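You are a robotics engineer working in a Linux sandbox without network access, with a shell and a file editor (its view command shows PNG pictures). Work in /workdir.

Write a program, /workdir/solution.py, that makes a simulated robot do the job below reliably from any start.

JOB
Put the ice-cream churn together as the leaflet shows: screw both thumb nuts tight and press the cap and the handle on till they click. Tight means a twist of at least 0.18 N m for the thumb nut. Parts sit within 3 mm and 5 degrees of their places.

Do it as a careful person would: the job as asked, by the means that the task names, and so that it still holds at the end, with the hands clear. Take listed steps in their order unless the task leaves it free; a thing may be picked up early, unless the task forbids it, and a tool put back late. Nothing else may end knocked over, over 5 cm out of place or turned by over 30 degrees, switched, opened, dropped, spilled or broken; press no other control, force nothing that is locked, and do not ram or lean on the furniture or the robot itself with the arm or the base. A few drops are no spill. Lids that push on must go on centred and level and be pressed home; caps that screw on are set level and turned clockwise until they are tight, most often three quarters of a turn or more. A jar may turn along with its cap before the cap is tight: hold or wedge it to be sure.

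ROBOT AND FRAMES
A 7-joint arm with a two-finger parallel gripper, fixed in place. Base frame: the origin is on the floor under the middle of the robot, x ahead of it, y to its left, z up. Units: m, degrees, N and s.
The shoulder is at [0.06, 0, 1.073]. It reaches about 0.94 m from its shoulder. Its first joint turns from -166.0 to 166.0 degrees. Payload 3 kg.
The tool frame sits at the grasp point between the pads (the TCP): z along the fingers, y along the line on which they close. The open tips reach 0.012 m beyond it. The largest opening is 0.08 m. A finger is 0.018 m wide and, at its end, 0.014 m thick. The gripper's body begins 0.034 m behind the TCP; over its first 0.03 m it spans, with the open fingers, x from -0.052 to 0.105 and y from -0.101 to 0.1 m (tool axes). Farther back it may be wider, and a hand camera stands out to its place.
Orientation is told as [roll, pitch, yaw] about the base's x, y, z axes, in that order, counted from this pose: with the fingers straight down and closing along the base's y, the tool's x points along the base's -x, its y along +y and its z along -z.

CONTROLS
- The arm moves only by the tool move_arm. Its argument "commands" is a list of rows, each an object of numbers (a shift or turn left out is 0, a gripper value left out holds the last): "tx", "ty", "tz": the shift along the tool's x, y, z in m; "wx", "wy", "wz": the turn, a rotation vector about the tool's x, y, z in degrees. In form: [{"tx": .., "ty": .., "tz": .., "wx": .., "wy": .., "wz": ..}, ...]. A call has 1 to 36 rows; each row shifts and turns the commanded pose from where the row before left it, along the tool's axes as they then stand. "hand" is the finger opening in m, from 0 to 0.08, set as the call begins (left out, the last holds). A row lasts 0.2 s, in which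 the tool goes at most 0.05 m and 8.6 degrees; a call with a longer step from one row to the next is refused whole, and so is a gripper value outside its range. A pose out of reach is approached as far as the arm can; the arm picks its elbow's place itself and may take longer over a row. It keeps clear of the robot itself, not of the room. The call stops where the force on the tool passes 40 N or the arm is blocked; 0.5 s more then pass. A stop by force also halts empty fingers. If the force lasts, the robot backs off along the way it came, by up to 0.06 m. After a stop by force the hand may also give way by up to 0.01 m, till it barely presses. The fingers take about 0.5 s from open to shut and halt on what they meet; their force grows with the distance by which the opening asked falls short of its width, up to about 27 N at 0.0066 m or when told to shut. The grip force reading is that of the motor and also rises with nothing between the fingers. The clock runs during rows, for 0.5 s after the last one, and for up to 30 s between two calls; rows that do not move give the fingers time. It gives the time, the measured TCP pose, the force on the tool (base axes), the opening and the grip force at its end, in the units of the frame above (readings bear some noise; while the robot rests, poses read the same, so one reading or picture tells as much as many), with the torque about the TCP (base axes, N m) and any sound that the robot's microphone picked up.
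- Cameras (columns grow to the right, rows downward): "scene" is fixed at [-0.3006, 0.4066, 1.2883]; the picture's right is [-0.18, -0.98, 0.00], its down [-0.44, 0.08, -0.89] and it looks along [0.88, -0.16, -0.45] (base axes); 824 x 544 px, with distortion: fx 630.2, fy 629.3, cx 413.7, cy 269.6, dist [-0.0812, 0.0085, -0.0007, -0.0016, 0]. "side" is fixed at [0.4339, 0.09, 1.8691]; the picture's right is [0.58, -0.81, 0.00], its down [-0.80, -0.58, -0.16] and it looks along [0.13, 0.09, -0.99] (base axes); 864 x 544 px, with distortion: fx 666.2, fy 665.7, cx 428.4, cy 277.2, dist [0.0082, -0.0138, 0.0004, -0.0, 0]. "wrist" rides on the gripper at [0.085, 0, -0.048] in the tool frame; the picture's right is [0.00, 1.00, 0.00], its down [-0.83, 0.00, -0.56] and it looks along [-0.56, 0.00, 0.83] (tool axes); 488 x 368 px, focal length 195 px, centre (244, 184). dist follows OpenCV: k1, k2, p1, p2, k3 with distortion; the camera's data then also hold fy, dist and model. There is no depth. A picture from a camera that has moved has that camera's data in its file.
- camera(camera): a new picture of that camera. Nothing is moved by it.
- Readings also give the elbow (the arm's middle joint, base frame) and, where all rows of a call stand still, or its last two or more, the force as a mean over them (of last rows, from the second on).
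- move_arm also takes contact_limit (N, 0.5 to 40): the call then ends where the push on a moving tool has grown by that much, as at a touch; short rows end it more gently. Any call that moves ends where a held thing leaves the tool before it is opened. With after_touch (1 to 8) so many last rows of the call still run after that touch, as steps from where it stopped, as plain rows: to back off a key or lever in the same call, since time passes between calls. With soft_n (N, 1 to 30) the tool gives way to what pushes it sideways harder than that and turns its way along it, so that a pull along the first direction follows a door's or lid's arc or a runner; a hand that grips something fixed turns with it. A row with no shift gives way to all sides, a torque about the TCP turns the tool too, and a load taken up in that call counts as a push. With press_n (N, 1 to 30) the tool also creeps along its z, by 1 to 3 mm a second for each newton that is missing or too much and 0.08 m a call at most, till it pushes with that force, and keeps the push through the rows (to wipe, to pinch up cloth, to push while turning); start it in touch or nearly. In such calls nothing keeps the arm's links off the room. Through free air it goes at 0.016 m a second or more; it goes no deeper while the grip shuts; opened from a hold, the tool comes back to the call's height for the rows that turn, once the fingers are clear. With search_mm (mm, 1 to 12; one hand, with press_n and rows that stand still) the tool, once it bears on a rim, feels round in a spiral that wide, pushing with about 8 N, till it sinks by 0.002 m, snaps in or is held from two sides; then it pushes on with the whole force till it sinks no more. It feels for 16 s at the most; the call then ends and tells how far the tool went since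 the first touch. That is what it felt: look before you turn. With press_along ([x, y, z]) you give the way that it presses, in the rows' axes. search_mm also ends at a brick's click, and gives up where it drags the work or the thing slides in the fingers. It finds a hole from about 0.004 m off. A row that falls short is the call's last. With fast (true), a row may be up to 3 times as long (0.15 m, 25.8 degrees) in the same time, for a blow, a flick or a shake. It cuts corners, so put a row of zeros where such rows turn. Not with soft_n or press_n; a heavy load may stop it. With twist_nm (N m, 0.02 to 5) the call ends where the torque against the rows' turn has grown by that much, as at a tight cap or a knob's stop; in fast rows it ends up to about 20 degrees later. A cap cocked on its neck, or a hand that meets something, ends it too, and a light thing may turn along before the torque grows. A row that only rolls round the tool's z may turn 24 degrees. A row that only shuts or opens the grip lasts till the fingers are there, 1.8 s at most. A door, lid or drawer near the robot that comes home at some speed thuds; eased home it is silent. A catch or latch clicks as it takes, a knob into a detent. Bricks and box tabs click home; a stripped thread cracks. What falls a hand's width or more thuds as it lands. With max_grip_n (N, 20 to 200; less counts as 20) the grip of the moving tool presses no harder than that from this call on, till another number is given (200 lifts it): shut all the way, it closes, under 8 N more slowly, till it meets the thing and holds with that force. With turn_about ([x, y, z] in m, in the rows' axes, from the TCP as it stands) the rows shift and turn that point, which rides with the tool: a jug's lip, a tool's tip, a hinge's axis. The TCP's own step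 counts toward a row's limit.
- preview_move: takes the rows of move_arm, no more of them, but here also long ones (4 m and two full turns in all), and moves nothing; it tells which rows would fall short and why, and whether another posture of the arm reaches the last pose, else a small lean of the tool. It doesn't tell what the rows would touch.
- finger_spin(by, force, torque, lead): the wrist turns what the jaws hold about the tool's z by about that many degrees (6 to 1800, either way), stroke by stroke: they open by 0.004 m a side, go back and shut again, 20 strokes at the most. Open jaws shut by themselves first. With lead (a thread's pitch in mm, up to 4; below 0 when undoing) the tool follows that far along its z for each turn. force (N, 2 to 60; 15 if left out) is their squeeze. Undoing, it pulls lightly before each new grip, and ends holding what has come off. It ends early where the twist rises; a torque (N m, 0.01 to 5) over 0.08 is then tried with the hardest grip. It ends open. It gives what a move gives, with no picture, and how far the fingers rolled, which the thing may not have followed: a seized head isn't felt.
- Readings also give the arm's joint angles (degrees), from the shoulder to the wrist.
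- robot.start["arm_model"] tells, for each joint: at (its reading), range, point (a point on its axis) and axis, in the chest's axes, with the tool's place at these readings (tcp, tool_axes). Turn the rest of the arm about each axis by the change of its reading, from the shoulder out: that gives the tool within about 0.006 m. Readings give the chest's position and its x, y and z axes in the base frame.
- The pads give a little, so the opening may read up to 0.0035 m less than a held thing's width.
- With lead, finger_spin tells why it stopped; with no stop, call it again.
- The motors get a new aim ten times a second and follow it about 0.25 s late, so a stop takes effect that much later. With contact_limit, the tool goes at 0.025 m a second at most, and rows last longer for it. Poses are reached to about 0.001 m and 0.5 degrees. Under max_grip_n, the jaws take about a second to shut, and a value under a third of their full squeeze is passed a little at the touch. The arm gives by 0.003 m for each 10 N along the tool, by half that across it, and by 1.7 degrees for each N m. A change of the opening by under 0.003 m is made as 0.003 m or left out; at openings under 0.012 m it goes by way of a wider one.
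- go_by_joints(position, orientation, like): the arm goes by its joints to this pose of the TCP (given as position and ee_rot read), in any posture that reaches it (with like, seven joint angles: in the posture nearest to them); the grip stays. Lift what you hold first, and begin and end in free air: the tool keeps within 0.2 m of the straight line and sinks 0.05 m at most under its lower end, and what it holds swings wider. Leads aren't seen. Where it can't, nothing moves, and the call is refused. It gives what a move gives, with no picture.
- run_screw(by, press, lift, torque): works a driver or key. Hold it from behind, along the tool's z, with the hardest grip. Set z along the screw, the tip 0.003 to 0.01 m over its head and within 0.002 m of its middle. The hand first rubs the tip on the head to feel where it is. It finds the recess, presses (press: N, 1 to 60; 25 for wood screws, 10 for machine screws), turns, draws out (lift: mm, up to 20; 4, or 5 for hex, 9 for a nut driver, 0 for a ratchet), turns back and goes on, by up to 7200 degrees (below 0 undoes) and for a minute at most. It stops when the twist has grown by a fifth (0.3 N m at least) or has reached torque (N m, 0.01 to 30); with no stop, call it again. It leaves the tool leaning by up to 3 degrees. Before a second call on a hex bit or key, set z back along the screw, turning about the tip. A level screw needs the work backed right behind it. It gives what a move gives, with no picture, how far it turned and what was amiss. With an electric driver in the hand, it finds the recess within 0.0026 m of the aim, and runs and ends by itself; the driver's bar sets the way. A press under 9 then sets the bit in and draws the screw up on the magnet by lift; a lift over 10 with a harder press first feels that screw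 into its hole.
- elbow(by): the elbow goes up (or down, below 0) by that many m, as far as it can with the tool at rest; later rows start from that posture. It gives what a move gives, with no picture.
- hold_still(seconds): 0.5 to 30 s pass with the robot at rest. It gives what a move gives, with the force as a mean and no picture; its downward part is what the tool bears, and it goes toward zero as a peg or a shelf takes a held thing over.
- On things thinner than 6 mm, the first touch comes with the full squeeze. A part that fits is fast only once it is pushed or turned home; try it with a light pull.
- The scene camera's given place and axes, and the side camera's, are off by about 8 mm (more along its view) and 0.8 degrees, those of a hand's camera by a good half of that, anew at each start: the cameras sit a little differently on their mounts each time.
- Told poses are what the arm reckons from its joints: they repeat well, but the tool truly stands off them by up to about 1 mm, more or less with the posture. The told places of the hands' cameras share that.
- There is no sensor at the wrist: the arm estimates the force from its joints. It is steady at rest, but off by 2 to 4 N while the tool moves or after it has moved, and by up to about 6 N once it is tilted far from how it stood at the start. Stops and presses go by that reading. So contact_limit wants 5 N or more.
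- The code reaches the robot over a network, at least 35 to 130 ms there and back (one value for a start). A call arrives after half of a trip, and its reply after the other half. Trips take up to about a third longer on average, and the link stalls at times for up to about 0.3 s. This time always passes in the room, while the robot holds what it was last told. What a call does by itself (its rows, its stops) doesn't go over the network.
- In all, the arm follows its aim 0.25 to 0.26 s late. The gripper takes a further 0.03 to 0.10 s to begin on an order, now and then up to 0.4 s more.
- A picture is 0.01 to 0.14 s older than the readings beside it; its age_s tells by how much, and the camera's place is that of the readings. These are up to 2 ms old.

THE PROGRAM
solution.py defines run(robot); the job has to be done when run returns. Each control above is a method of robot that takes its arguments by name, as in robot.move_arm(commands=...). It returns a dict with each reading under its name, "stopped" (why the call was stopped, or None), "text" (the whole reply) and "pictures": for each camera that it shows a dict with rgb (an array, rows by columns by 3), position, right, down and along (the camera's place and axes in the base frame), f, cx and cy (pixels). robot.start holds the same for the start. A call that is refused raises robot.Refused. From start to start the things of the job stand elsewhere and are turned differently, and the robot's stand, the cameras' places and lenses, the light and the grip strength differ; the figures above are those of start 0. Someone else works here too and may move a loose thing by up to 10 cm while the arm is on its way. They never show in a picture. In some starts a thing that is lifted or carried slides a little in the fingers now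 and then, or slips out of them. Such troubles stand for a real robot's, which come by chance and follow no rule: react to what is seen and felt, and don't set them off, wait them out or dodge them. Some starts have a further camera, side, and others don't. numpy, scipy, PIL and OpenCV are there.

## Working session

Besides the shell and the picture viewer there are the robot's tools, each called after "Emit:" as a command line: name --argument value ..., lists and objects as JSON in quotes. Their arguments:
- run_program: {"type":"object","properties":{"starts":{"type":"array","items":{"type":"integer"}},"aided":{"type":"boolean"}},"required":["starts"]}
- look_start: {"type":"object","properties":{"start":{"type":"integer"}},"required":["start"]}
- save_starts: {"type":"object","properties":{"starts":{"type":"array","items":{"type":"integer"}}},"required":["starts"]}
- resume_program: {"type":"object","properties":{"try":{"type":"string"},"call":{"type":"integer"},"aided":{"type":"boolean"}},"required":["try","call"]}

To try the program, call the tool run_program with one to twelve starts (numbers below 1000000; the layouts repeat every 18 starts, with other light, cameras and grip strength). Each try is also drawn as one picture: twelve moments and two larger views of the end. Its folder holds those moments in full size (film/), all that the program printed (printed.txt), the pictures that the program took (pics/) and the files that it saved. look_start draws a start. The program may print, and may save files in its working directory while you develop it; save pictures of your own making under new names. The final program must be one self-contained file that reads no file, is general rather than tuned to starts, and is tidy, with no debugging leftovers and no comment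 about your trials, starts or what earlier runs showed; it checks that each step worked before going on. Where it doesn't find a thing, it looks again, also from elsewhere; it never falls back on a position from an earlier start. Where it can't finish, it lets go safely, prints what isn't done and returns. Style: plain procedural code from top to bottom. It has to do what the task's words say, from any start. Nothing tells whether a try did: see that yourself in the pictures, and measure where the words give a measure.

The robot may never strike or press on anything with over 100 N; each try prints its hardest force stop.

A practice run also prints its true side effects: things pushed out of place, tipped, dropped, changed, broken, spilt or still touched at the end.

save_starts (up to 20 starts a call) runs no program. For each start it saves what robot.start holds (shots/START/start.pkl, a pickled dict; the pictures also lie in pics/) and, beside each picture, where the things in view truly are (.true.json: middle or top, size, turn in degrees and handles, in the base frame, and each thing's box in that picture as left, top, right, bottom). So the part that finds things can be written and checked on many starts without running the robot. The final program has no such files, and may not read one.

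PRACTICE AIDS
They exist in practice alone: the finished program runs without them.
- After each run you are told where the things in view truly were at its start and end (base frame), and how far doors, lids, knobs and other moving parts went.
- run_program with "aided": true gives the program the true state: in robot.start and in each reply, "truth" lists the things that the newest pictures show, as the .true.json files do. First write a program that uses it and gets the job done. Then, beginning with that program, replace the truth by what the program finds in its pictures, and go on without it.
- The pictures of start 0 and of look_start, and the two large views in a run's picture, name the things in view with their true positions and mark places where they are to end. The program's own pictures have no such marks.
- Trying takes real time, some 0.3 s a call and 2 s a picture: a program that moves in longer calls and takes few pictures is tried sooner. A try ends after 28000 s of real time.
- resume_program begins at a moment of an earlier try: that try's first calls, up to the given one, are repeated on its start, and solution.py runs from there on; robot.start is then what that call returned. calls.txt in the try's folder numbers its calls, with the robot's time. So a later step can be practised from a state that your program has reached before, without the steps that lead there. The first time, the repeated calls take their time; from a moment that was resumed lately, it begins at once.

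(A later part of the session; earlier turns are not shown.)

View /workdir/v/all_side0.png

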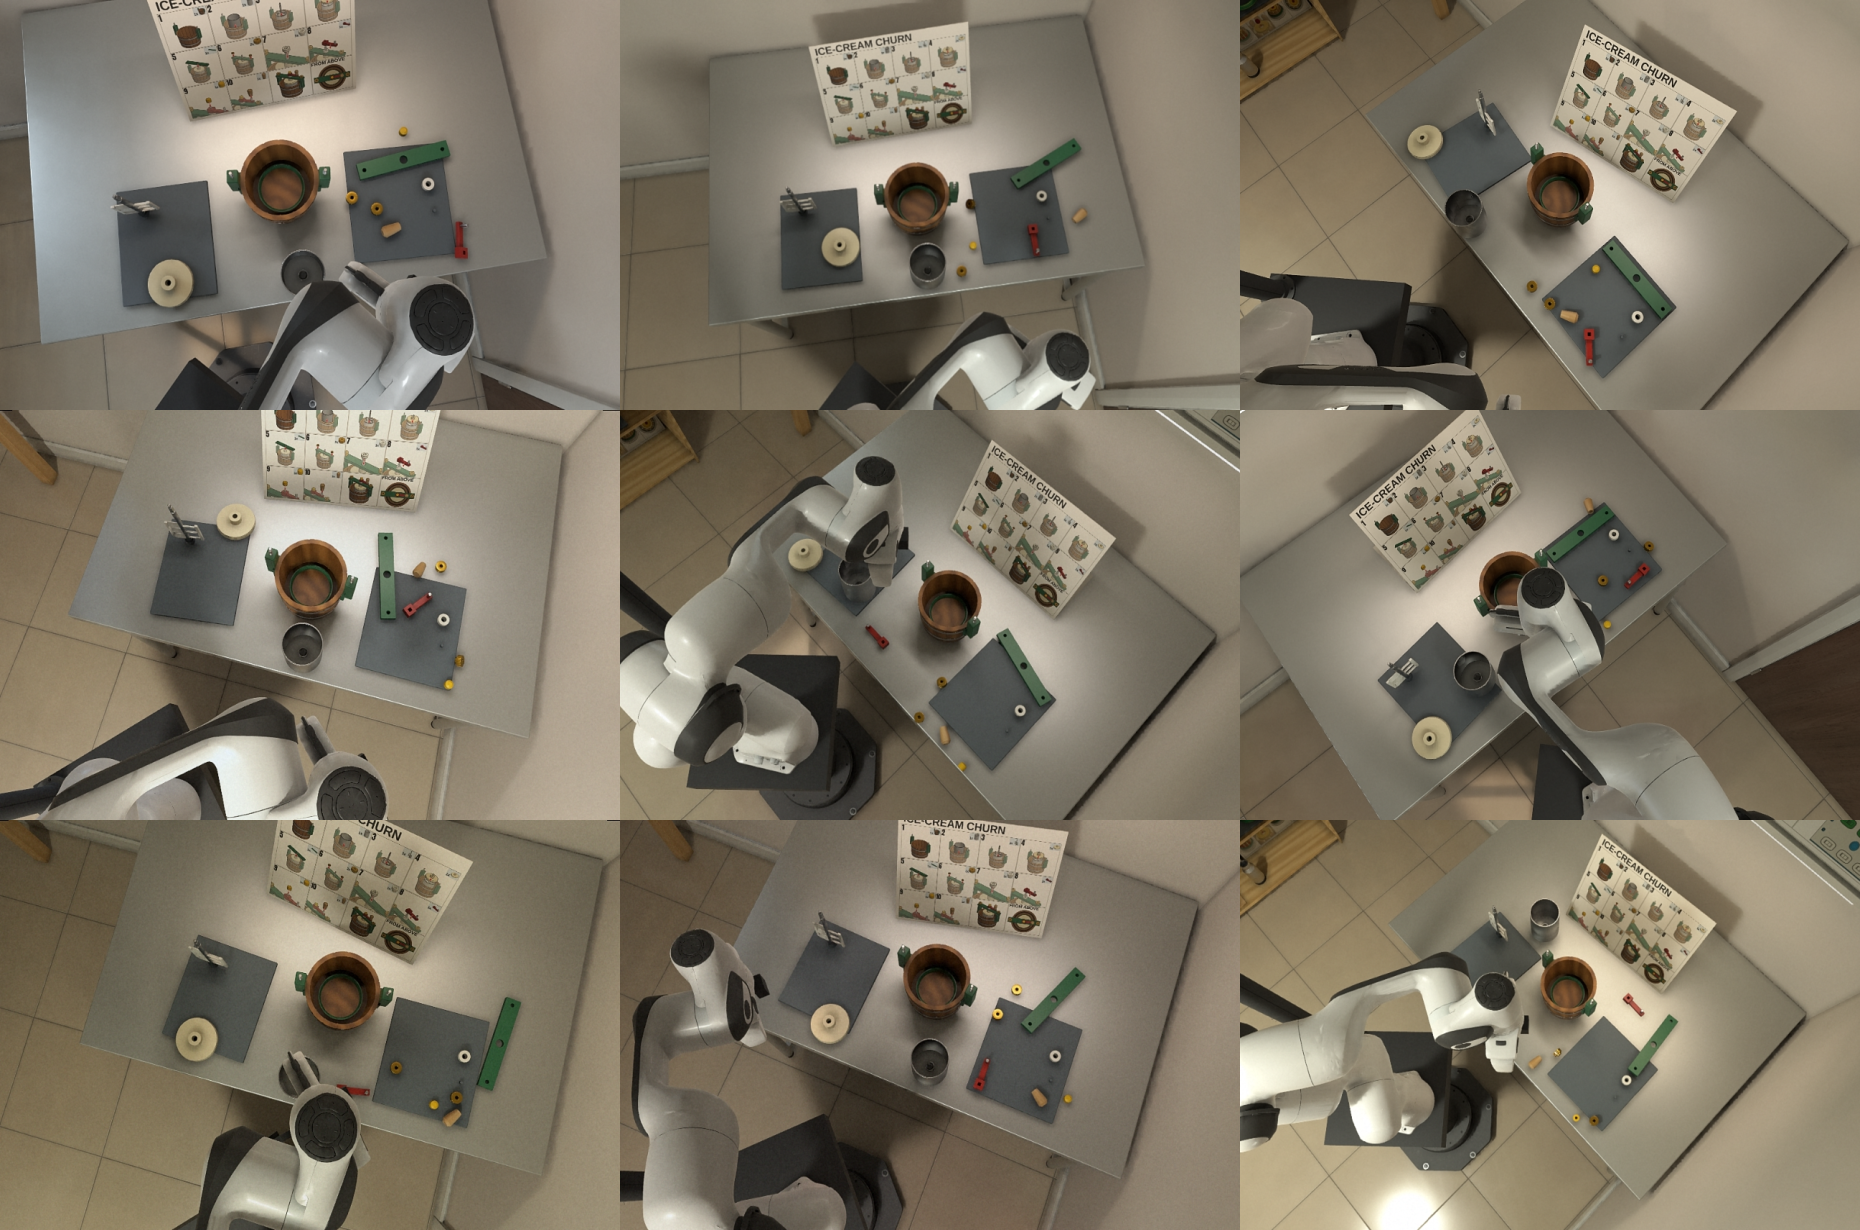

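View /workdir/v/all_side1.png

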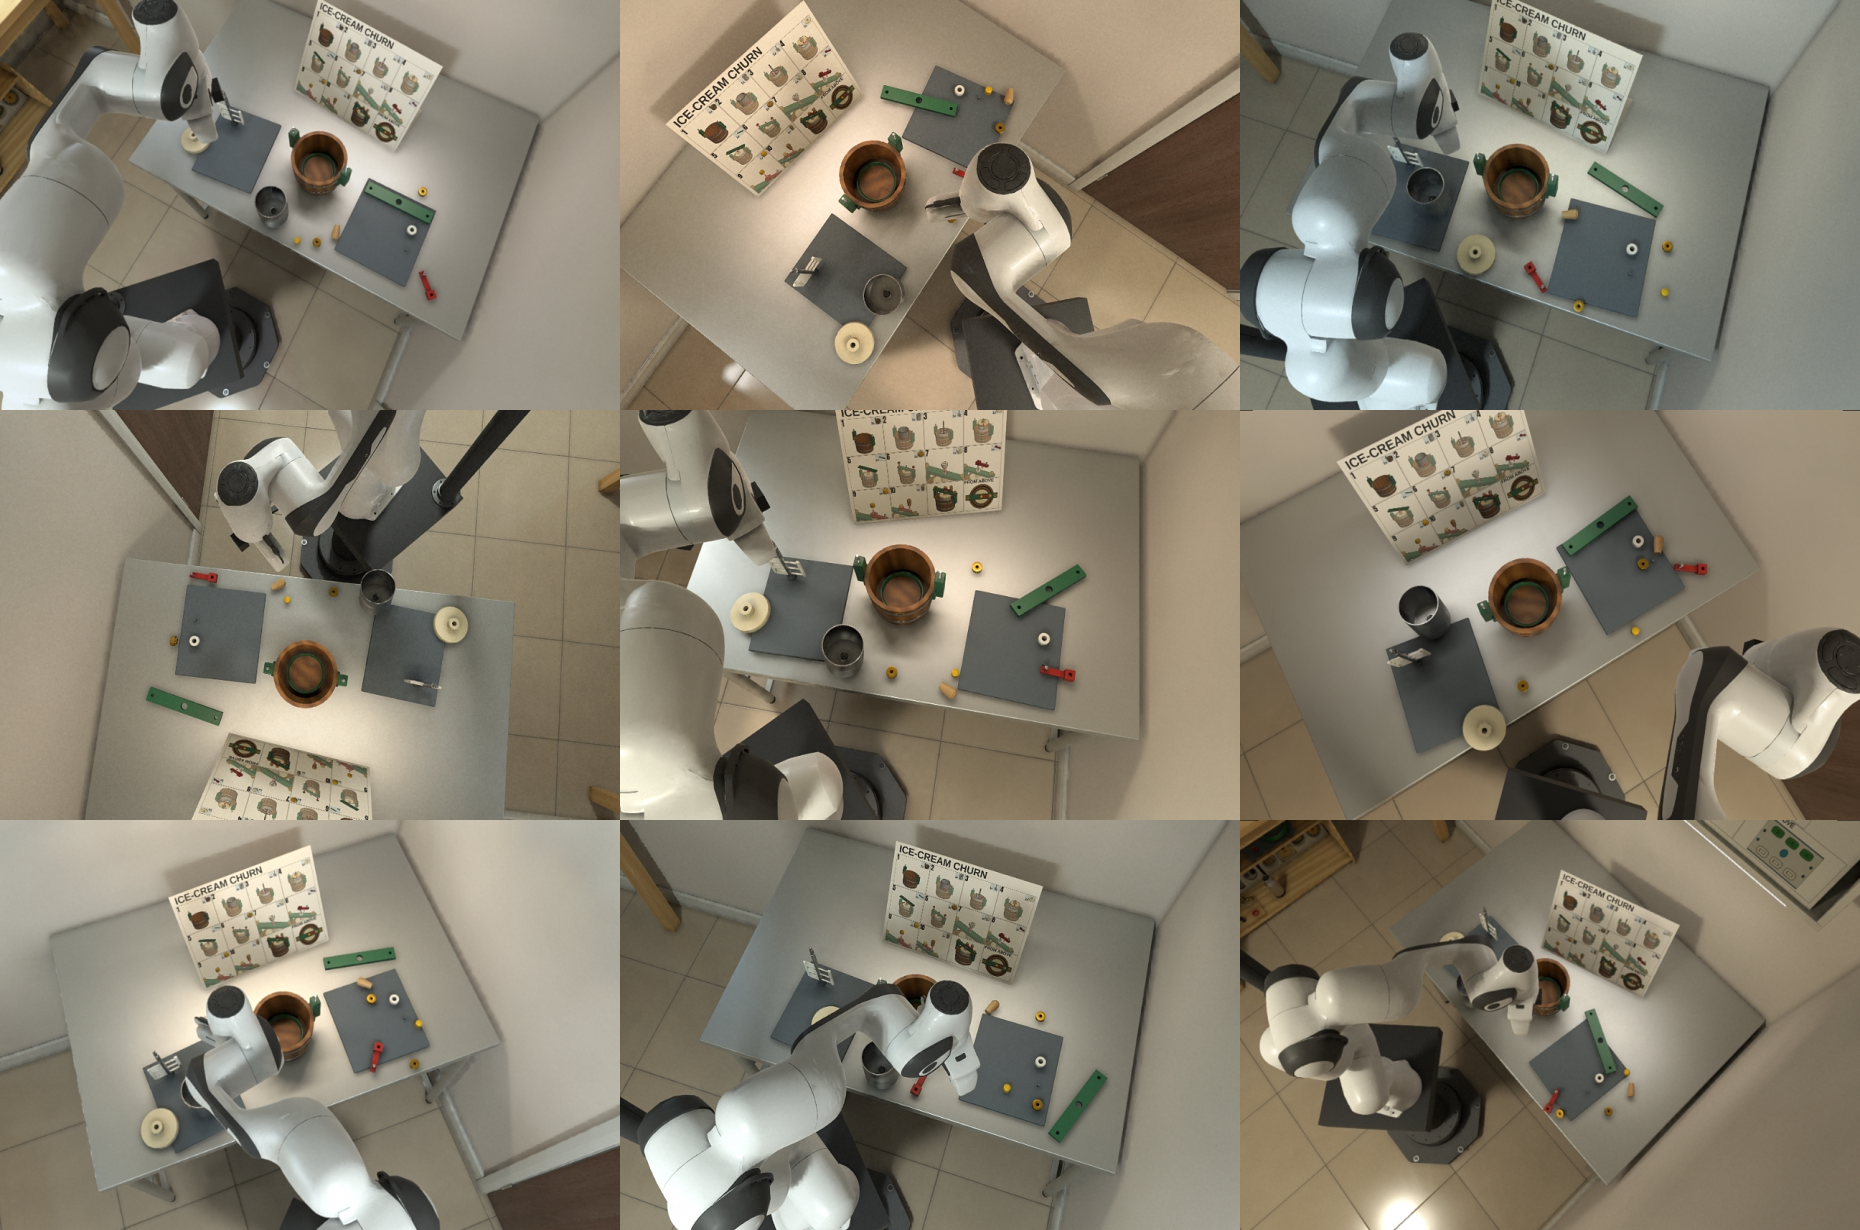

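View /workdir/v/all_scene0.png

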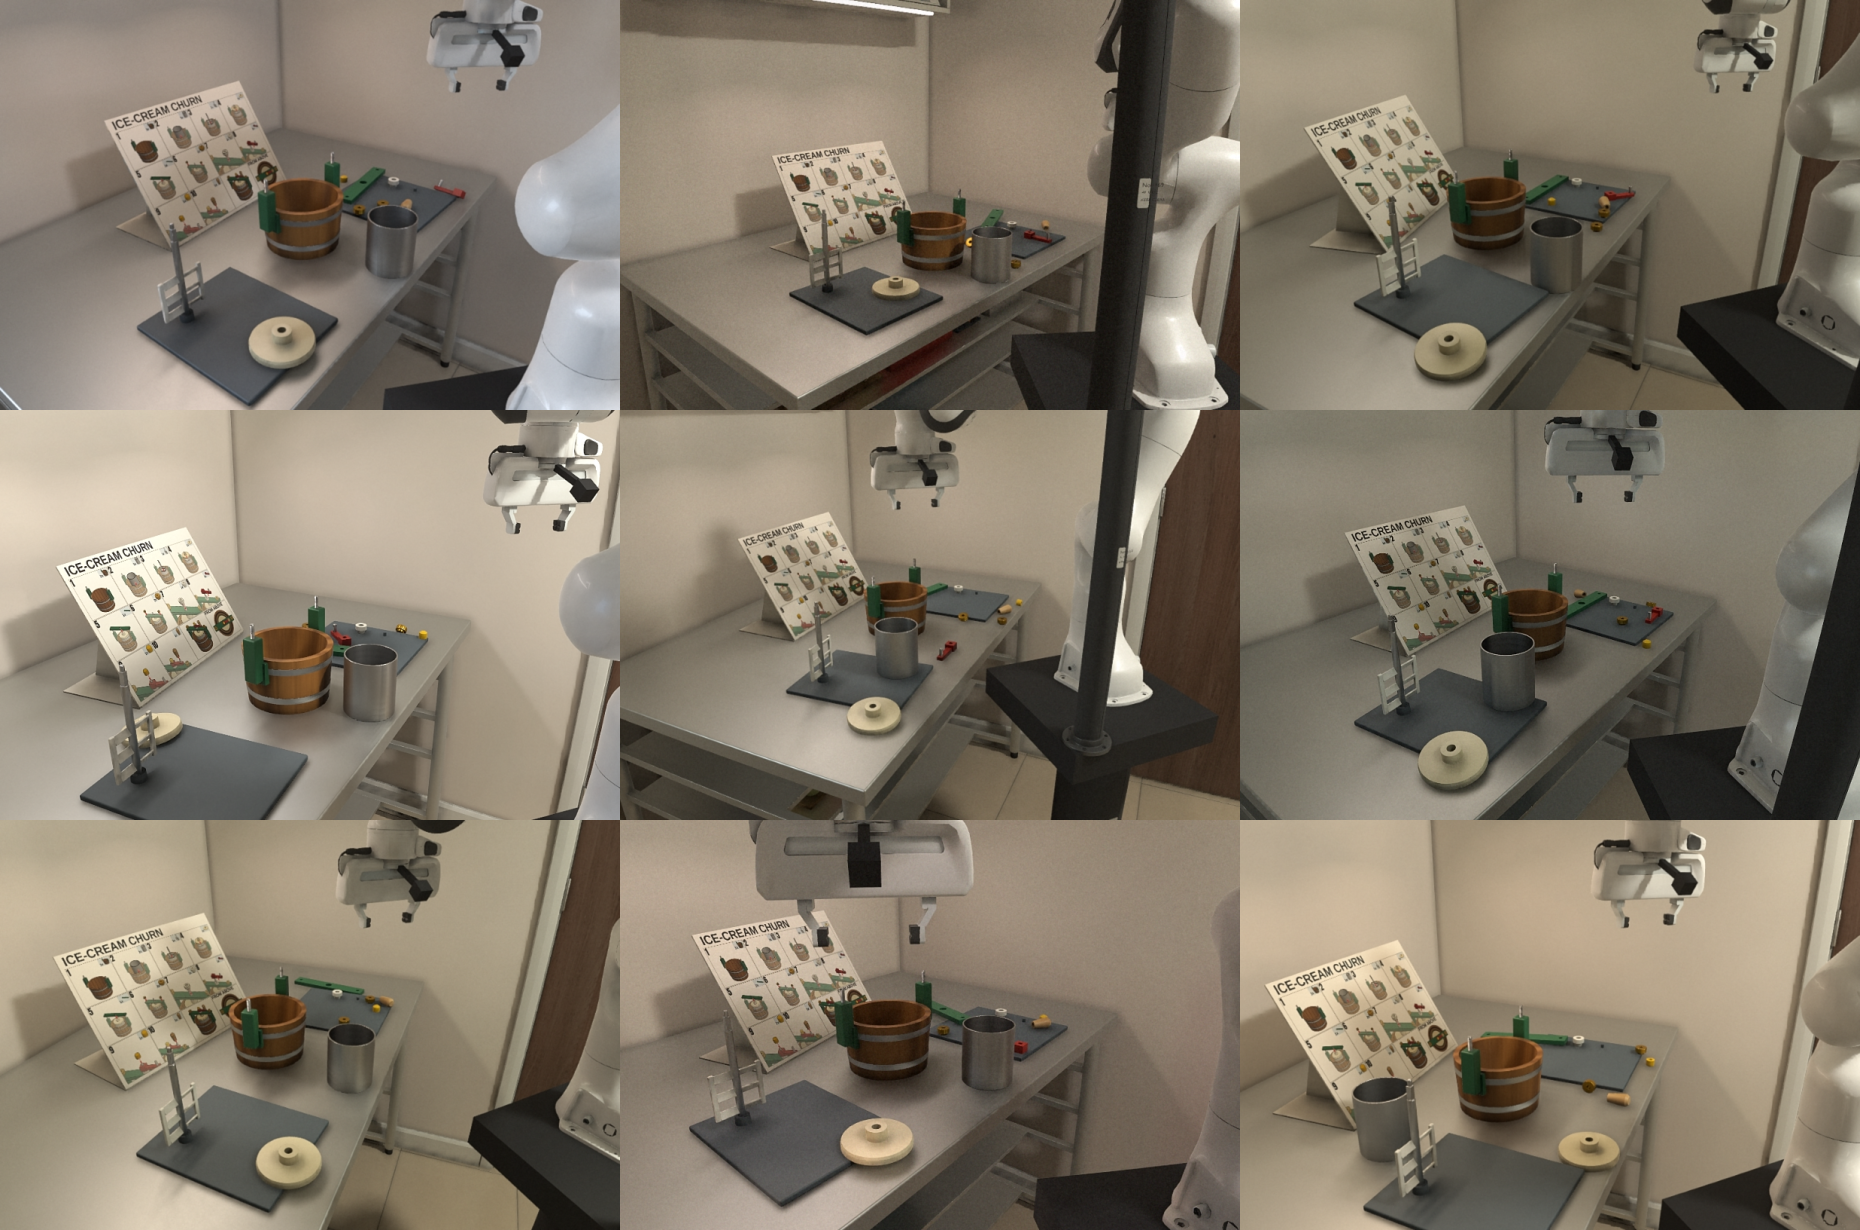

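```bash
cd /workdir; cat > tab.py <<'E'
import json,glob,pickle,numpy as np
T={}
for i in range(18):
    d={}
    for f in glob.glob(f'shots/{i}/pics/*.true.json'):
        for t in json.load(open(f))['things']:
            d[(t['name'],tuple(t['centre']))]=t
    T[i]=d
names=sorted({k[0] for d in T.values() for k in d})
for n in names:
    print(n)
    for i in T:
        for k,t in T[i].items():
            if k[0]==n: print('  ',i,t['centre'],t['size'] if i==0 else '',t['yaw'],t['tilt'],t['foot_top_z'],'r=%.2f'%np.hypot(t['centre'][0]-.06,t['centre'][1]),{a:b for a,b in t.items() if a not in('name','centre','size','yaw','tilt','foot_top_z','box')} or '')
for i in range(18):
    s=pickle.load(open(f'shots/{i}/start.pkl','rb')); print(i,s['position'],s['ee_rot'],s['joint angles'],s['chest position'],s['pictures']['wrist']['f'],s['pictures']['wrist']['rgb'].shape,s['pictures']['wrist'].get('dist'))
E
python3 tab.py
```

```text
can lid
   0 [0.272, 0.351, 0.764] [0.105, 0.105, 0.029] 12.0 0 [0.75, 0.779] r=0.41 
   1 [0.361, 0.432, 0.764]  32.0 0 [0.75, 0.779] r=0.53 
   2 [0.155, 0.609, 0.761]  -8.0 8 [0.738, 0.784] r=0.62 
   3 [0.525, 0.541, 0.762]  -33.0 8 [0.738, 0.785] r=0.71 
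   4 [0.043, 0.519, 0.761]  49.0 7 [0.739, 0.782] r=0.52 
   5 [0.143, 0.501, 0.763]  -122.0 9 [0.738, 0.787] r=0.51 
   6 [0.189, 0.579, 0.764]  -141.0 0 [0.75, 0.779] r=0.59 
   7 [0.261, 0.423, 0.764]  -113.0 0 [0.75, 0.779] r=0.47 
   8 [0.314, 0.262, 0.754]  141.0 0 [0.74, 0.769] r=0.36 
   9 [0.196, 0.619, 0.761]  -45.0 7 [0.739, 0.782] r=0.63 
   10 [0.163, 0.513, 0.76]  128.0 6 [0.738, 0.783] r=0.52 
   11 [0.31, 0.207, 0.754]  -159.0 0 [0.74, 0.769] r=0.32 
   12 [0.085, 0.474, 0.761]  -140.0 7 [0.738, 0.784] r=0.47 
   13 [0.16, 0.479, 0.762]  -116.0 8 [0.738, 0.785] r=0.49 
   14 [0.239, 0.294, 0.761]  56.0 16 [0.73, 0.792] r=0.34 
   15 [0.161, 0.623, 0.762]  164.0 9 [0.738, 0.787] r=0.63 
   16 [0.235, 0.411, 0.764]  -153.0 0 [0.75, 0.779] r=0.45 
   17 [0.177, 0.524, 0.764]  11.0 11 [0.736, 0.792] r=0.54 
churn bridge
   0 [0.82, 0.071, 0.756] [0.226, 0.038, 0.012] 141.0 0 [0.75, 0.762] r=0.76 
   1 [0.906, 0.114, 0.756]  -21.0 0 [0.75, 0.762] r=0.85 
   2 [0.774, 0.265, 0.756]  -47.0 0 [0.75, 0.762] r=0.76 
   3 [0.793, 0.206, 0.756]  -122.0 0 [0.75, 0.762] r=0.76 
   4 [0.689, 0.192, 0.756]  -60.0 0 [0.75, 0.762] r=0.66 
   5 [0.739, 0.166, 0.756]  -45.0 0 [0.75, 0.762] r=0.70 
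   6 [0.841, 0.192, 0.746]  -141.0 0 [0.74, 0.752] r=0.80 
   7 [0.846, 0.244, 0.753]  21.0 4 [0.74, 0.766] r=0.82 
   8 [0.821, 0.187, 0.753]  51.0 4 [0.74, 0.766] r=0.78 
   9 [0.774, 0.202, 0.756]  -45.0 0 [0.75, 0.762] r=0.74 
   10 [0.778, 0.23, 0.756]  -115.0 0 [0.75, 0.762] r=0.75 
   11 [0.753, 0.184, 0.746]  119.0 0 [0.74, 0.752] r=0.72 
   12 [0.844, 0.158, 0.746]  123.0 0 [0.74, 0.752] r=0.80 
   13 [0.829, 0.071, 0.753]  176.0 4 [0.74, 0.766] r=0.77 
   14 [0.797, 0.141, 0.756]  -39.0 0 [0.75, 0.762] r=0.75 
   15 [0.868, 0.326, 0.746]  125.0 0 [0.74, 0.752] r=0.87 
   16 [0.742, -0.108, 0.746]  21.0 0 [0.74, 0.752] r=0.69 
   17 [0.737, 0.192, 0.756]  -69.0 0 [0.75, 0.762] r=0.70 
churn can
   0 [0.465, 0.113, 0.796] [0.096, 0.096, 0.112] 50.0 0 [0.74, 0.852] r=0.42 
   1 [0.457, 0.203, 0.796]  -146.0 0 [0.74, 0.852] r=0.45 
   2 [0.316, 0.39, 0.796]  -143.0 0 [0.74, 0.852] r=0.47 
   3 [0.506, 0.15, 0.796]  -133.0 0 [0.74, 0.852] r=0.47 
   4 [0.215, 0.418, 0.806]  109.0 0 [0.75, 0.862] r=0.45 
   5 [0.308, 0.402, 0.806]  -42.0 0 [0.75, 0.862] r=0.47 
   6 [0.369, 0.372, 0.796]  169.0 0 [0.74, 0.852] r=0.48 
   7 [0.465, 0.214, 0.796]  94.0 0 [0.74, 0.852] r=0.46 
   8 [0.466, 0.573, 0.796]  132.0 0 [0.74, 0.852] r=0.70 
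   9 [0.383, 0.296, 0.796]  23.0 0 [0.74, 0.852] r=0.44 
   10 [0.27, 0.407, 0.806]  101.0 0 [0.75, 0.862] r=0.46 
   11 [0.265, 0.39, 0.806]  -42.0 0 [0.75, 0.862] r=0.44 
   12 [0.213, 0.266, 0.803]  49.0 11 [0.736, 0.871] r=0.31 
   13 [0.303, 0.233, 0.802]  55.0 8 [0.739, 0.865] r=0.34 
   14 [0.455, 0.502, 0.802]  -45.0 8 [0.739, 0.865] r=0.64 
   15 [0.281, 0.543, 0.806]  52.0 0 [0.75, 0.862] r=0.59 
   16 [0.309, 0.221, 0.796]  -114.0 0 [0.74, 0.852] r=0.33 
   17 [0.282, 0.334, 0.806]  -10.0 0 [0.75, 0.862] r=0.40 
churn dasher
   0 [0.359, 0.503, 0.843] [0.085, 0.012, 0.185] -47.0 0 [0.75, 0.935] r=0.59 
   1 [0.371, 0.582, 0.843]  -46.0 0 [0.75, 0.935] r=0.66 
   2 [0.337, 0.667, 0.843]  -52.0 0 [0.75, 0.935] r=0.72 
   3 [0.394, 0.556, 0.843]  -39.0 0 [0.75, 0.935] r=0.65 
   4 [0.224, 0.587, 0.843]  -40.0 0 [0.75, 0.935] r=0.61 
   5 [0.289, 0.591, 0.843]  -38.0 0 [0.75, 0.935] r=0.63 
   6 [0.315, 0.723, 0.843]  -49.0 0 [0.75, 0.935] r=0.77 
   7 [0.345, 0.633, 0.843]  -48.0 0 [0.75, 0.935] r=0.69 
   8 [0.313, 0.545, 0.843]  -47.0 0 [0.75, 0.935] r=0.60 
   9 [0.336, 0.634, 0.843]  -39.0 0 [0.75, 0.935] r=0.69 
   10 [0.36, 0.598, 0.843]  -44.0 0 [0.75, 0.935] r=0.67 
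   11 [0.246, 0.514, 0.843]  -42.0 0 [0.75, 0.935] r=0.55 
   12 [0.271, 0.536, 0.843]  -50.0 0 [0.75, 0.935] r=0.58 
   13 [0.298, 0.5, 0.843]  -44.0 0 [0.75, 0.935] r=0.55 
   14 [0.346, 0.505, 0.843]  -54.0 0 [0.75, 0.935] r=0.58 
   15 [0.301, 0.673, 0.843]  -38.0 0 [0.75, 0.935] r=0.71 
   16 [0.266, 0.542, 0.843]  -49.0 0 [0.75, 0.935] r=0.58 
   17 [0.316, 0.57, 0.843]  -44.0 0 [0.75, 0.935] r=0.62 
churn tub
   0 [0.593, 0.269, 0.829] [0.22, 0.174, 0.178] -52.0 0 [0.74, 0.918] r=0.60 
   1 [0.581, 0.334, 0.829]  -51.0 0 [0.74, 0.918] r=0.62 
   2 [0.559, 0.469, 0.829]  -48.0 0 [0.74, 0.918] r=0.68 
   3 [0.607, 0.279, 0.829]  -50.0 0 [0.74, 0.918] r=0.61 
   4 [0.478, 0.341, 0.829]  -51.0 0 [0.74, 0.918] r=0.54 
   5 [0.541, 0.335, 0.829]  -46.0 0 [0.74, 0.918] r=0.59 
   6 [0.552, 0.487, 0.829]  -40.0 0 [0.74, 0.918] r=0.69 
   7 [0.562, 0.396, 0.829]  -54.0 0 [0.74, 0.918] r=0.64 
   8 [0.545, 0.344, 0.829]  -48.0 0 [0.74, 0.918] r=0.59 
   9 [0.562, 0.382, 0.829]  -56.0 0 [0.74, 0.918] r=0.63 
   10 [0.567, 0.389, 0.829]  -48.0 0 [0.74, 0.918] r=0.64 
   11 [0.486, 0.314, 0.829]  -43.0 0 [0.74, 0.918] r=0.53 
   12 [0.509, 0.31, 0.829]  -47.0 0 [0.74, 0.918] r=0.55 
   13 [0.509, 0.289, 0.829]  -47.0 0 [0.74, 0.918] r=0.53 
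   14 [0.549, 0.274, 0.829]  -52.0 0 [0.74, 0.918] r=0.56 
   15 [0.545, 0.43, 0.829]  -41.0 0 [0.74, 0.918] r=0.65 
   16 [0.461, 0.311, 0.829]  -48.0 0 [0.74, 0.918] r=0.51 
   17 [0.534, 0.353, 0.829]  -44.0 0 [0.74, 0.918] r=0.59 
crank board
   0 [0.735, 0.025, 0.75] [0.24, 0.26, 0.02] -49.0 0 [0.74, 0.76] r=0.68 
   6 [0.672, 0.24, 0.75]  -45.0 0 [0.74, 0.76] r=0.66 
   12 [0.636, 0.064, 0.75]  -45.0 0 [0.74, 0.76] r=0.58 
   16 [0.636, 0.064, 0.75]  -45.0 0 [0.74, 0.76] r=0.58 
   17 [0.667, 0.098, 0.75]  -51.0 0 [0.74, 0.76] r=0.61 
crank handle
   0 [0.668, 0.005, 0.762] [0.026, 0.026, 0.044] -34.0 86 [0.748, 0.776] r=0.61 
   1 [0.838, -0.045, 0.752]  -119.0 86 [0.735, 0.768] r=0.78 
   2 [0.602, 0.161, 0.762]  -119.0 86 [0.745, 0.778] r=0.57 
   3 [0.874, 0.173, 0.757]  13.0 68 [0.735, 0.778] r=0.83 
   4 [0.47, 0.007, 0.752]  -169.0 86 [0.732, 0.771] r=0.41 
   5 [0.827, 0.15, 0.756]  17.0 103 [0.739, 0.774] r=0.78 
   6 [0.642, 0.106, 0.762]  80.0 86 [0.745, 0.778] r=0.59 
   7 [0.694, 0.029, 0.762]  27.0 86 [0.745, 0.778] r=0.63 
   8 [0.445, 0.126, 0.752]  -32.0 86 [0.735, 0.768] r=0.41 
   9 [0.552, 0.175, 0.752]  -14.0 86 [0.735, 0.768] r=0.52 
   10 [0.743, -0.034, 0.762]  50.0 86 [0.745, 0.778] r=0.68 
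   11 [0.58, 0.186, 0.762]  -134.0 86 [0.745, 0.778] r=0.55 
   12 [0.415, 0.061, 0.752]  -83.0 86 [0.735, 0.768] r=0.36 
   13 [0.461, 0.022, 0.752]  -179.0 86 [0.735, 0.768] r=0.40 
   14 [0.785, -0.019, 0.762]  114.0 86 [0.745, 0.778] r=0.73 
   15 [0.79, 0.277, 0.762]  -16.0 86 [0.745, 0.778] r=0.78 
   16 [0.676, 0.242, 0.752]  -91.0 86 [0.735, 0.768] r=0.66 
   17 [0.844, 0.033, 0.752]  -180.0 86 [0.732, 0.771] r=0.78 
dasher board
   4 [0.21, 0.501, 0.752]  -40.0 0 [0.74, 0.764] r=0.52 
   7 [0.32, 0.55, 0.752]  -48.0 0 [0.74, 0.764] r=0.61 
   9 [0.324, 0.547, 0.752]  -39.0 0 [0.74, 0.764] r=0.61 
   11 [0.229, 0.428, 0.752]  -42.0 0 [0.74, 0.764] r=0.46 
   13 [0.279, 0.415, 0.752]  -44.0 0 [0.74, 0.764] r=0.47 
   15 [0.29, 0.586, 0.752]  -38.0 0 [0.74, 0.764] r=0.63 
   17 [0.297, 0.485, 0.752]  -44.0 0 [0.74, 0.764] r=0.54 
leaflet
   11 [0.708, 0.523, 0.873]  -54.0 0 [0.74, 1.005] r=0.83 
red crank
   0 [0.749, -0.145, 0.758] [0.083, 0.024, 0.03] 33.0 34 [0.738, 0.779] r=0.70 
   1 [0.701, 0.018, 0.765]  -136.0 0 [0.75, 0.78] r=0.64 
   2 [0.655, 0.092, 0.765]  -87.0 0 [0.75, 0.78] r=0.60 
   3 [0.82, 0.101, 0.765]  4.0 0 [0.75, 0.78] r=0.77 
   4 [0.272, 0.274, 0.755]  135.0 0 [0.74, 0.77] r=0.35 
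   5 [0.631, -0.003, 0.765]  139.0 0 [0.75, 0.78] r=0.57 
   6 [0.467, 0.278, 0.755]  -35.0 0 [0.74, 0.77] r=0.49 
   7 [0.585, 0.141, 0.765]  46.0 0 [0.75, 0.78] r=0.54 
   8 [0.765, 0.313, 0.755]  -47.0 0 [0.74, 0.77] r=0.77 
   9 [0.765, -0.056, 0.755]  90.0 0 [0.74, 0.77] r=0.71 
   10 [0.543, 0.132, 0.755]  56.0 0 [0.74, 0.77] r=0.50 
   11 [0.426, 0.081, 0.755]  -83.0 0 [0.74, 0.77] r=0.37 
   12 [0.578, -0.101, 0.755]  -47.0 0 [0.74, 0.77] r=0.53 
   13 [0.704, -0.102, 0.765]  131.0 0 [0.75, 0.78] r=0.65 
   14 [0.75, -0.115, 0.76]  101.0 7 [0.74, 0.78] r=0.70 
   15 [0.595, 0.159, 0.765]  -171.0 0 [0.75, 0.78] r=0.56 
   16 [0.393, 0.148, 0.755]  35.0 0 [0.74, 0.77] r=0.36 
   17 [0.578, -0.017, 0.763]  63.0 11 [0.74, 0.786] r=0.52 
shaft cap
   0 [0.88, 0.109, 0.748] [0.02, 0.02, 0.017] -40.0 0 [0.74, 0.757] r=0.83 
   1 [0.589, 0.145, 0.748]  162.0 0 [0.74, 0.757] r=0.55 
   2 [0.667, 0.281, 0.758]  61.0 0 [0.75, 0.767] r=0.67 
   3 [0.773, -0.098, 0.758]  55.0 0 [0.75, 0.767] r=0.72 
   4 [0.516, -0.069, 0.75]  -55.0 86 [0.736, 0.764] r=0.46 
   5 [0.491, 0.066, 0.748]  165.0 0 [0.74, 0.757] r=0.44 
   6 [0.621, 0.153, 0.758]  26.0 0 [0.75, 0.767] r=0.58 
   7 [0.764, -0.002, 0.748]  79.0 0 [0.74, 0.757] r=0.70 
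   8 [0.575, -0.038, 0.748]  -119.0 180 [0.74, 0.757] r=0.52 
   9 [0.429, 0.187, 0.748]  -92.0 0 [0.74, 0.757] r=0.41 
   10 [0.773, 0.022, 0.758]  67.0 0 [0.75, 0.767] r=0.71 
   11 [0.709, -0.103, 0.748]  -113.0 0 [0.74, 0.757] r=0.66 
   12 [0.421, 0.112, 0.748]  48.0 0 [0.74, 0.757] r=0.38 
   13 [0.501, 0.045, 0.748]  -19.0 0 [0.74, 0.757] r=0.44 
   14 [0.559, -0.01, 0.748]  -172.0 0 [0.74, 0.757] r=0.50 
   15 [0.742, 0.083, 0.758]  108.0 0 [0.75, 0.767] r=0.69 
   16 [0.59, 0.018, 0.758]  -110.0 0 [0.75, 0.767] r=0.53 
   17 [0.829, 0.089, 0.758]  -49.0 0 [0.75, 0.767] r=0.77 
thumb nut
   0 [0.687, 0.058, 0.758] [0.028, 0.028, 0.016] -90.0 0 [0.75, 0.766] r=0.63 
   0 [0.673, 0.121, 0.758] [0.028, 0.028, 0.016] -165.0 0 [0.75, 0.766] r=0.62 
   1 [0.678, 0.218, 0.752]  15.0 47 [0.732, 0.772] r=0.66 
   1 [0.513, 0.129, 0.748]  148.0 0 [0.74, 0.756] r=0.47 
   2 [0.501, 0.228, 0.748]  28.0 0 [0.74, 0.756] r=0.50 
   2 [0.55, 0.186, 0.758]  -77.0 0 [0.75, 0.766] r=0.52 
   3 [0.929, 0.153, 0.748]  -167.0 0 [0.74, 0.756] r=0.88 
   3 [0.83, -0.066, 0.753]  51.0 54 [0.734, 0.771] r=0.77 
   4 [0.462, 0.144, 0.75]  83.0 16 [0.737, 0.763] r=0.43 
   4 [0.4, 0.051, 0.748]  -72.0 0 [0.74, 0.756] r=0.34 
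   5 [0.724, -0.033, 0.75]  -56.0 16 [0.738, 0.762] r=0.66 
   5 [0.607, 0.09, 0.758]  138.0 0 [0.75, 0.766] r=0.55 
   6 [0.676, 0.14, 0.758]  167.0 0 [0.75, 0.766] r=0.63 
   6 [0.585, 0.272, 0.758]  57.0 0 [0.75, 0.766] r=0.59 
   7 [0.686, 0.266, 0.758]  -165.0 0 [0.75, 0.766] r=0.68 
   7 [0.766, 0.309, 0.748]  -67.0 0 [0.74, 0.756] r=0.77 
   8 [0.516, 0.155, 0.754]  43.0 90 [0.735, 0.774] r=0.48 
   8 [0.629, -0.046, 0.758]  111.0 0 [0.75, 0.766] r=0.57 
   9 [0.865, 0.211, 0.748]  168.0 0 [0.74, 0.756] r=0.83 
   9 [0.486, 0.163, 0.748]  -76.0 0 [0.74, 0.756] r=0.46 
   10 [0.436, 0.197, 0.748]  103.0 0 [0.74, 0.756] r=0.42 
   10 [0.656, 0.012, 0.758]  36.0 0 [0.75, 0.766] r=0.60 
   11 [0.494, -0.032, 0.75]  134.0 15 [0.738, 0.762] r=0.44 
   11 [0.776, -0.005, 0.748]  -33.0 0 [0.74, 0.756] r=0.72 
   12 [0.299, 0.182, 0.748]  170.0 0 [0.74, 0.756] r=0.30 
   12 [0.757, -0.005, 0.754]  43.0 90 [0.74, 0.769] r=0.70 
   13 [0.716, 0.233, 0.748]  -49.0 0 [0.74, 0.756] r=0.70 
   13 [0.373, 0.139, 0.748]  -103.0 0 [0.74, 0.756] r=0.34 
   14 [0.357, 0.231, 0.748]  -68.0 0 [0.74, 0.756] r=0.38 
   14 [0.725, 0.009, 0.758]  162.0 0 [0.75, 0.766] r=0.67 
   15 [0.752, 0.239, 0.758]  -57.0 0 [0.75, 0.766] r=0.73 
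   15 [0.627, 0.051, 0.748]  55.0 0 [0.74, 0.756] r=0.57 
   16 [0.638, -0.059, 0.758]  37.0 0 [0.75, 0.766] r=0.58 
   16 [0.786, 0.153, 0.748]  162.0 0 [0.74, 0.756] r=0.74 
   17 [0.768, -0.04, 0.748]  -133.0 0 [0.74, 0.756] r=0.71 
   17 [0.608, -0.054, 0.752]  -41.0 36 [0.735, 0.768] r=0.55 
white bush
   0 [0.804, -0.008, 0.76] [0.028, 0.028, 0.021] -49.0 0 [0.75, 0.771] r=0.74 
   1 [0.813, 0.071, 0.76]  -45.0 0 [0.75, 0.771] r=0.76 
   2 [0.774, 0.17, 0.76]  -47.0 0 [0.75, 0.771] r=0.73 
   3 [0.849, 0.035, 0.76]  -45.0 0 [0.75, 0.771] r=0.79 
   4 [0.672, 0.071, 0.76]  -45.0 0 [0.75, 0.771] r=0.62 
   5 [0.742, 0.071, 0.76]  -45.0 0 [0.75, 0.771] r=0.69 
   6 [0.743, 0.212, 0.76]  -45.0 0 [0.75, 0.771] r=0.72 
   7 [0.778, 0.106, 0.76]  -45.0 0 [0.75, 0.771] r=0.73 
   8 [0.731, 0.075, 0.76]  -44.0 0 [0.75, 0.771] r=0.68 
   9 [0.778, 0.106, 0.76]  -45.0 0 [0.75, 0.771] r=0.73 
   10 [0.784, 0.108, 0.76]  -35.0 0 [0.75, 0.771] r=0.73 
   11 [0.683, 0.029, 0.76]  -42.0 0 [0.75, 0.771] r=0.62 
   12 [0.707, 0.035, 0.76]  -45.0 0 [0.75, 0.771] r=0.65 
   13 [0.729, -0.021, 0.76]  -48.0 0 [0.75, 0.771] r=0.67 
   14 [0.778, 0.035, 0.76]  -45.0 0 [0.75, 0.771] r=0.72 
   15 [0.778, 0.177, 0.76]  -45.0 0 [0.75, 0.771] r=0.74 
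   16 [0.707, 0.035, 0.76]  -45.0 0 [0.75, 0.771] r=0.65 
   17 [0.734, 0.063, 0.76]  -51.0 0 [0.75, 0.771] r=0.68 
0 [0.4968, -0.0448, 1.091] [0.0, 0.0, 0.0] [-3.5, -19.7, -2.1, 136.6, -0.8, 63.1, -5.1] [0.0, 0.0001, 1.0728] 195.2 (368, 488, 3) None
1 [0.3853, -0.1215, 1.0662] [-0.1, 0.0, -0.1] [-19.1, -36.2, -1.3, 153.6, -0.9, 62.5, -19.6] [0.0001, 0.0001, 1.073] 195.2 (368, 488, 3) None
2 [0.4927, -0.0967, 1.0589] [0.0, 0.0, 0.0] [-5.0, -17.2, -7.2, 139.1, -2.5, 58.1, -10.6] [0.0, -0.0001, 1.0732] 195.2 (368, 488, 3) None
3 [0.425, -0.105, 1.0849] [0.0, 0.0, 0.0] [-15.0, -30.4, -1.0, 146.6, -0.5, 63.8, -15.6] [-0.0001, 0.0001, 1.0729] 195.2 (368, 488, 3) None
4 [0.3209, 0.3313, 1.1113] [0.0, 0.0, 0.0] [63.6, -24.2, -10.5, 137.2, -4.6, 66.7, 55.8] [-0.0001, 0.0001, 1.0731] 195.2 (368, 488, 3) None
5 [0.3597, 0.2259, 1.1087] [0.0, -0.1, 0.0] [40.6, -32.4, -3.1, 144.5, -1.8, 67.8, 38.6] [0.0001, 0.0001, 1.0731] 195.2 (368, 488, 3) None
6 [0.3808, 0.3015, 1.0767] [0.0, -0.3, 0.1] [42.0, -18.8, 1.2, 138.1, 0.2, 60.6, 43.0] [0.0, 0.0001, 1.0728] 195.2 (368, 488, 3) None
7 [0.1415, 0.4187, 1.0733] [0.0, -0.1, 0.0] [77.5, -21.0, 1.4, 140.5, 0.5, 60.4, 78.5] [-0.0001, -0.0, 1.0732] 195.2 (368, 488, 3) None
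8 [0.3904, 0.1275, 1.12] [0.0, 0.0, 0.0] [19.4, -36.9, 1.5, 146.1, 1.0, 70.8, 20.2] [0.0, 0.0001, 1.0732] 195.2 (368, 488, 3) None
9 [0.2978, 0.4466, 1.1195] [0.0, 0.0, 0.0] [61.4, -9.1, 0.5, 121.7, 0.1, 67.4, 61.9] [-0.0002, -0.0, 1.0731] 195.2 (368, 488, 3) None
10 [0.3977, 0.1726, 1.0739] [0.0, 0.0, 0.0] [24.8, -30.0, 2.1, 148.0, 1.2, 62.1, 26.1] [0.0001, 0.0001, 1.0731] 195.2 (368, 488, 3) None
11 [0.3556, 0.4325, 1.0283] [0.0, 0.0, 0.0] [55.4, -1.3, 0.2, 126.8, 0.0, 54.5, 55.6] [-0.0, 0.0001, 1.073] 195.2 (368, 488, 3) None
12 [0.4036, 0.0024, 1.0263] [0.0, 0.0, 0.0] [0.3, -34.0, 0.1, 158.3, 0.1, 55.7, 0.3] [0.0001, -0.0001, 1.0729] 195.2 (368, 488, 3) None
13 [0.2712, 0.4024, 1.131] [0.0, 0.0, 0.0] [77.4, -19.0, -13.5, 129.4, -4.7, 69.2, 66.2] [-0.0, -0.0, 1.0729] 195.2 (368, 488, 3) None
14 [0.4517, -0.1447, 1.0791] [0.0, 0.0, 0.0] [-15.8, -23.1, -4.2, 141.4, -1.9, 61.6, -18.7] [0.0001, -0.0, 1.073] 195.2 (368, 488, 3) None
15 [0.3563, 0.4314, 1.0461] [0.0, 0.0, 0.0] [55.3, -2.6, 0.2, 125.5, 0.0, 57.1, 55.5] [0.0002, 0.0, 1.0729] 195.2 (368, 488, 3) None
16 [0.414, 0.0772, 1.0414] [0.0, 0.0, 0.0] [12.1, -31.3, 0.2, 153.9, 0.1, 57.4, 12.2] [-0.0001, 0.0002, 1.073] 195.2 (368, 488, 3) None
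17 [0.4837, 0.2029, 1.0301] [0.0, 0.0, 0.0] [25.6, -10.4, 0.0, 136.9, 0.0, 53.5, 25.6] [-0.0001, -0.0, 1.0728] 195.2 (368, 488, 3) None
```

Emit:
look_start --start 3

```text
time: 0.0
position: [0.425, -0.105, 1.0849]
ee_rot: [0.0, 0.0, 0.0]
wrist_force: [0.0, 0.0, 0.0]
torque: [0.0, 0.0, 0.0]
gripper_width: 0.0801
gripper_force: 0.0
joint angles: [-15.0, -30.4, -1.0, 146.6, -0.5, 63.8, -15.6]
elbow: [-0.026, 0.0219, 1.3871]
chest position: [-0.0001, 0.0001, 1.0729]
chest axes: [[1.0, 0.0, 0.0], [0.0, 1.0, 0.0], [0.0, 0.0, 1.0]]
pictures: runs/002_start3/pics/000_scene.png, runs/002_start3/pics/000_wrist.png, runs/002_start3/pics/000_side.png
```

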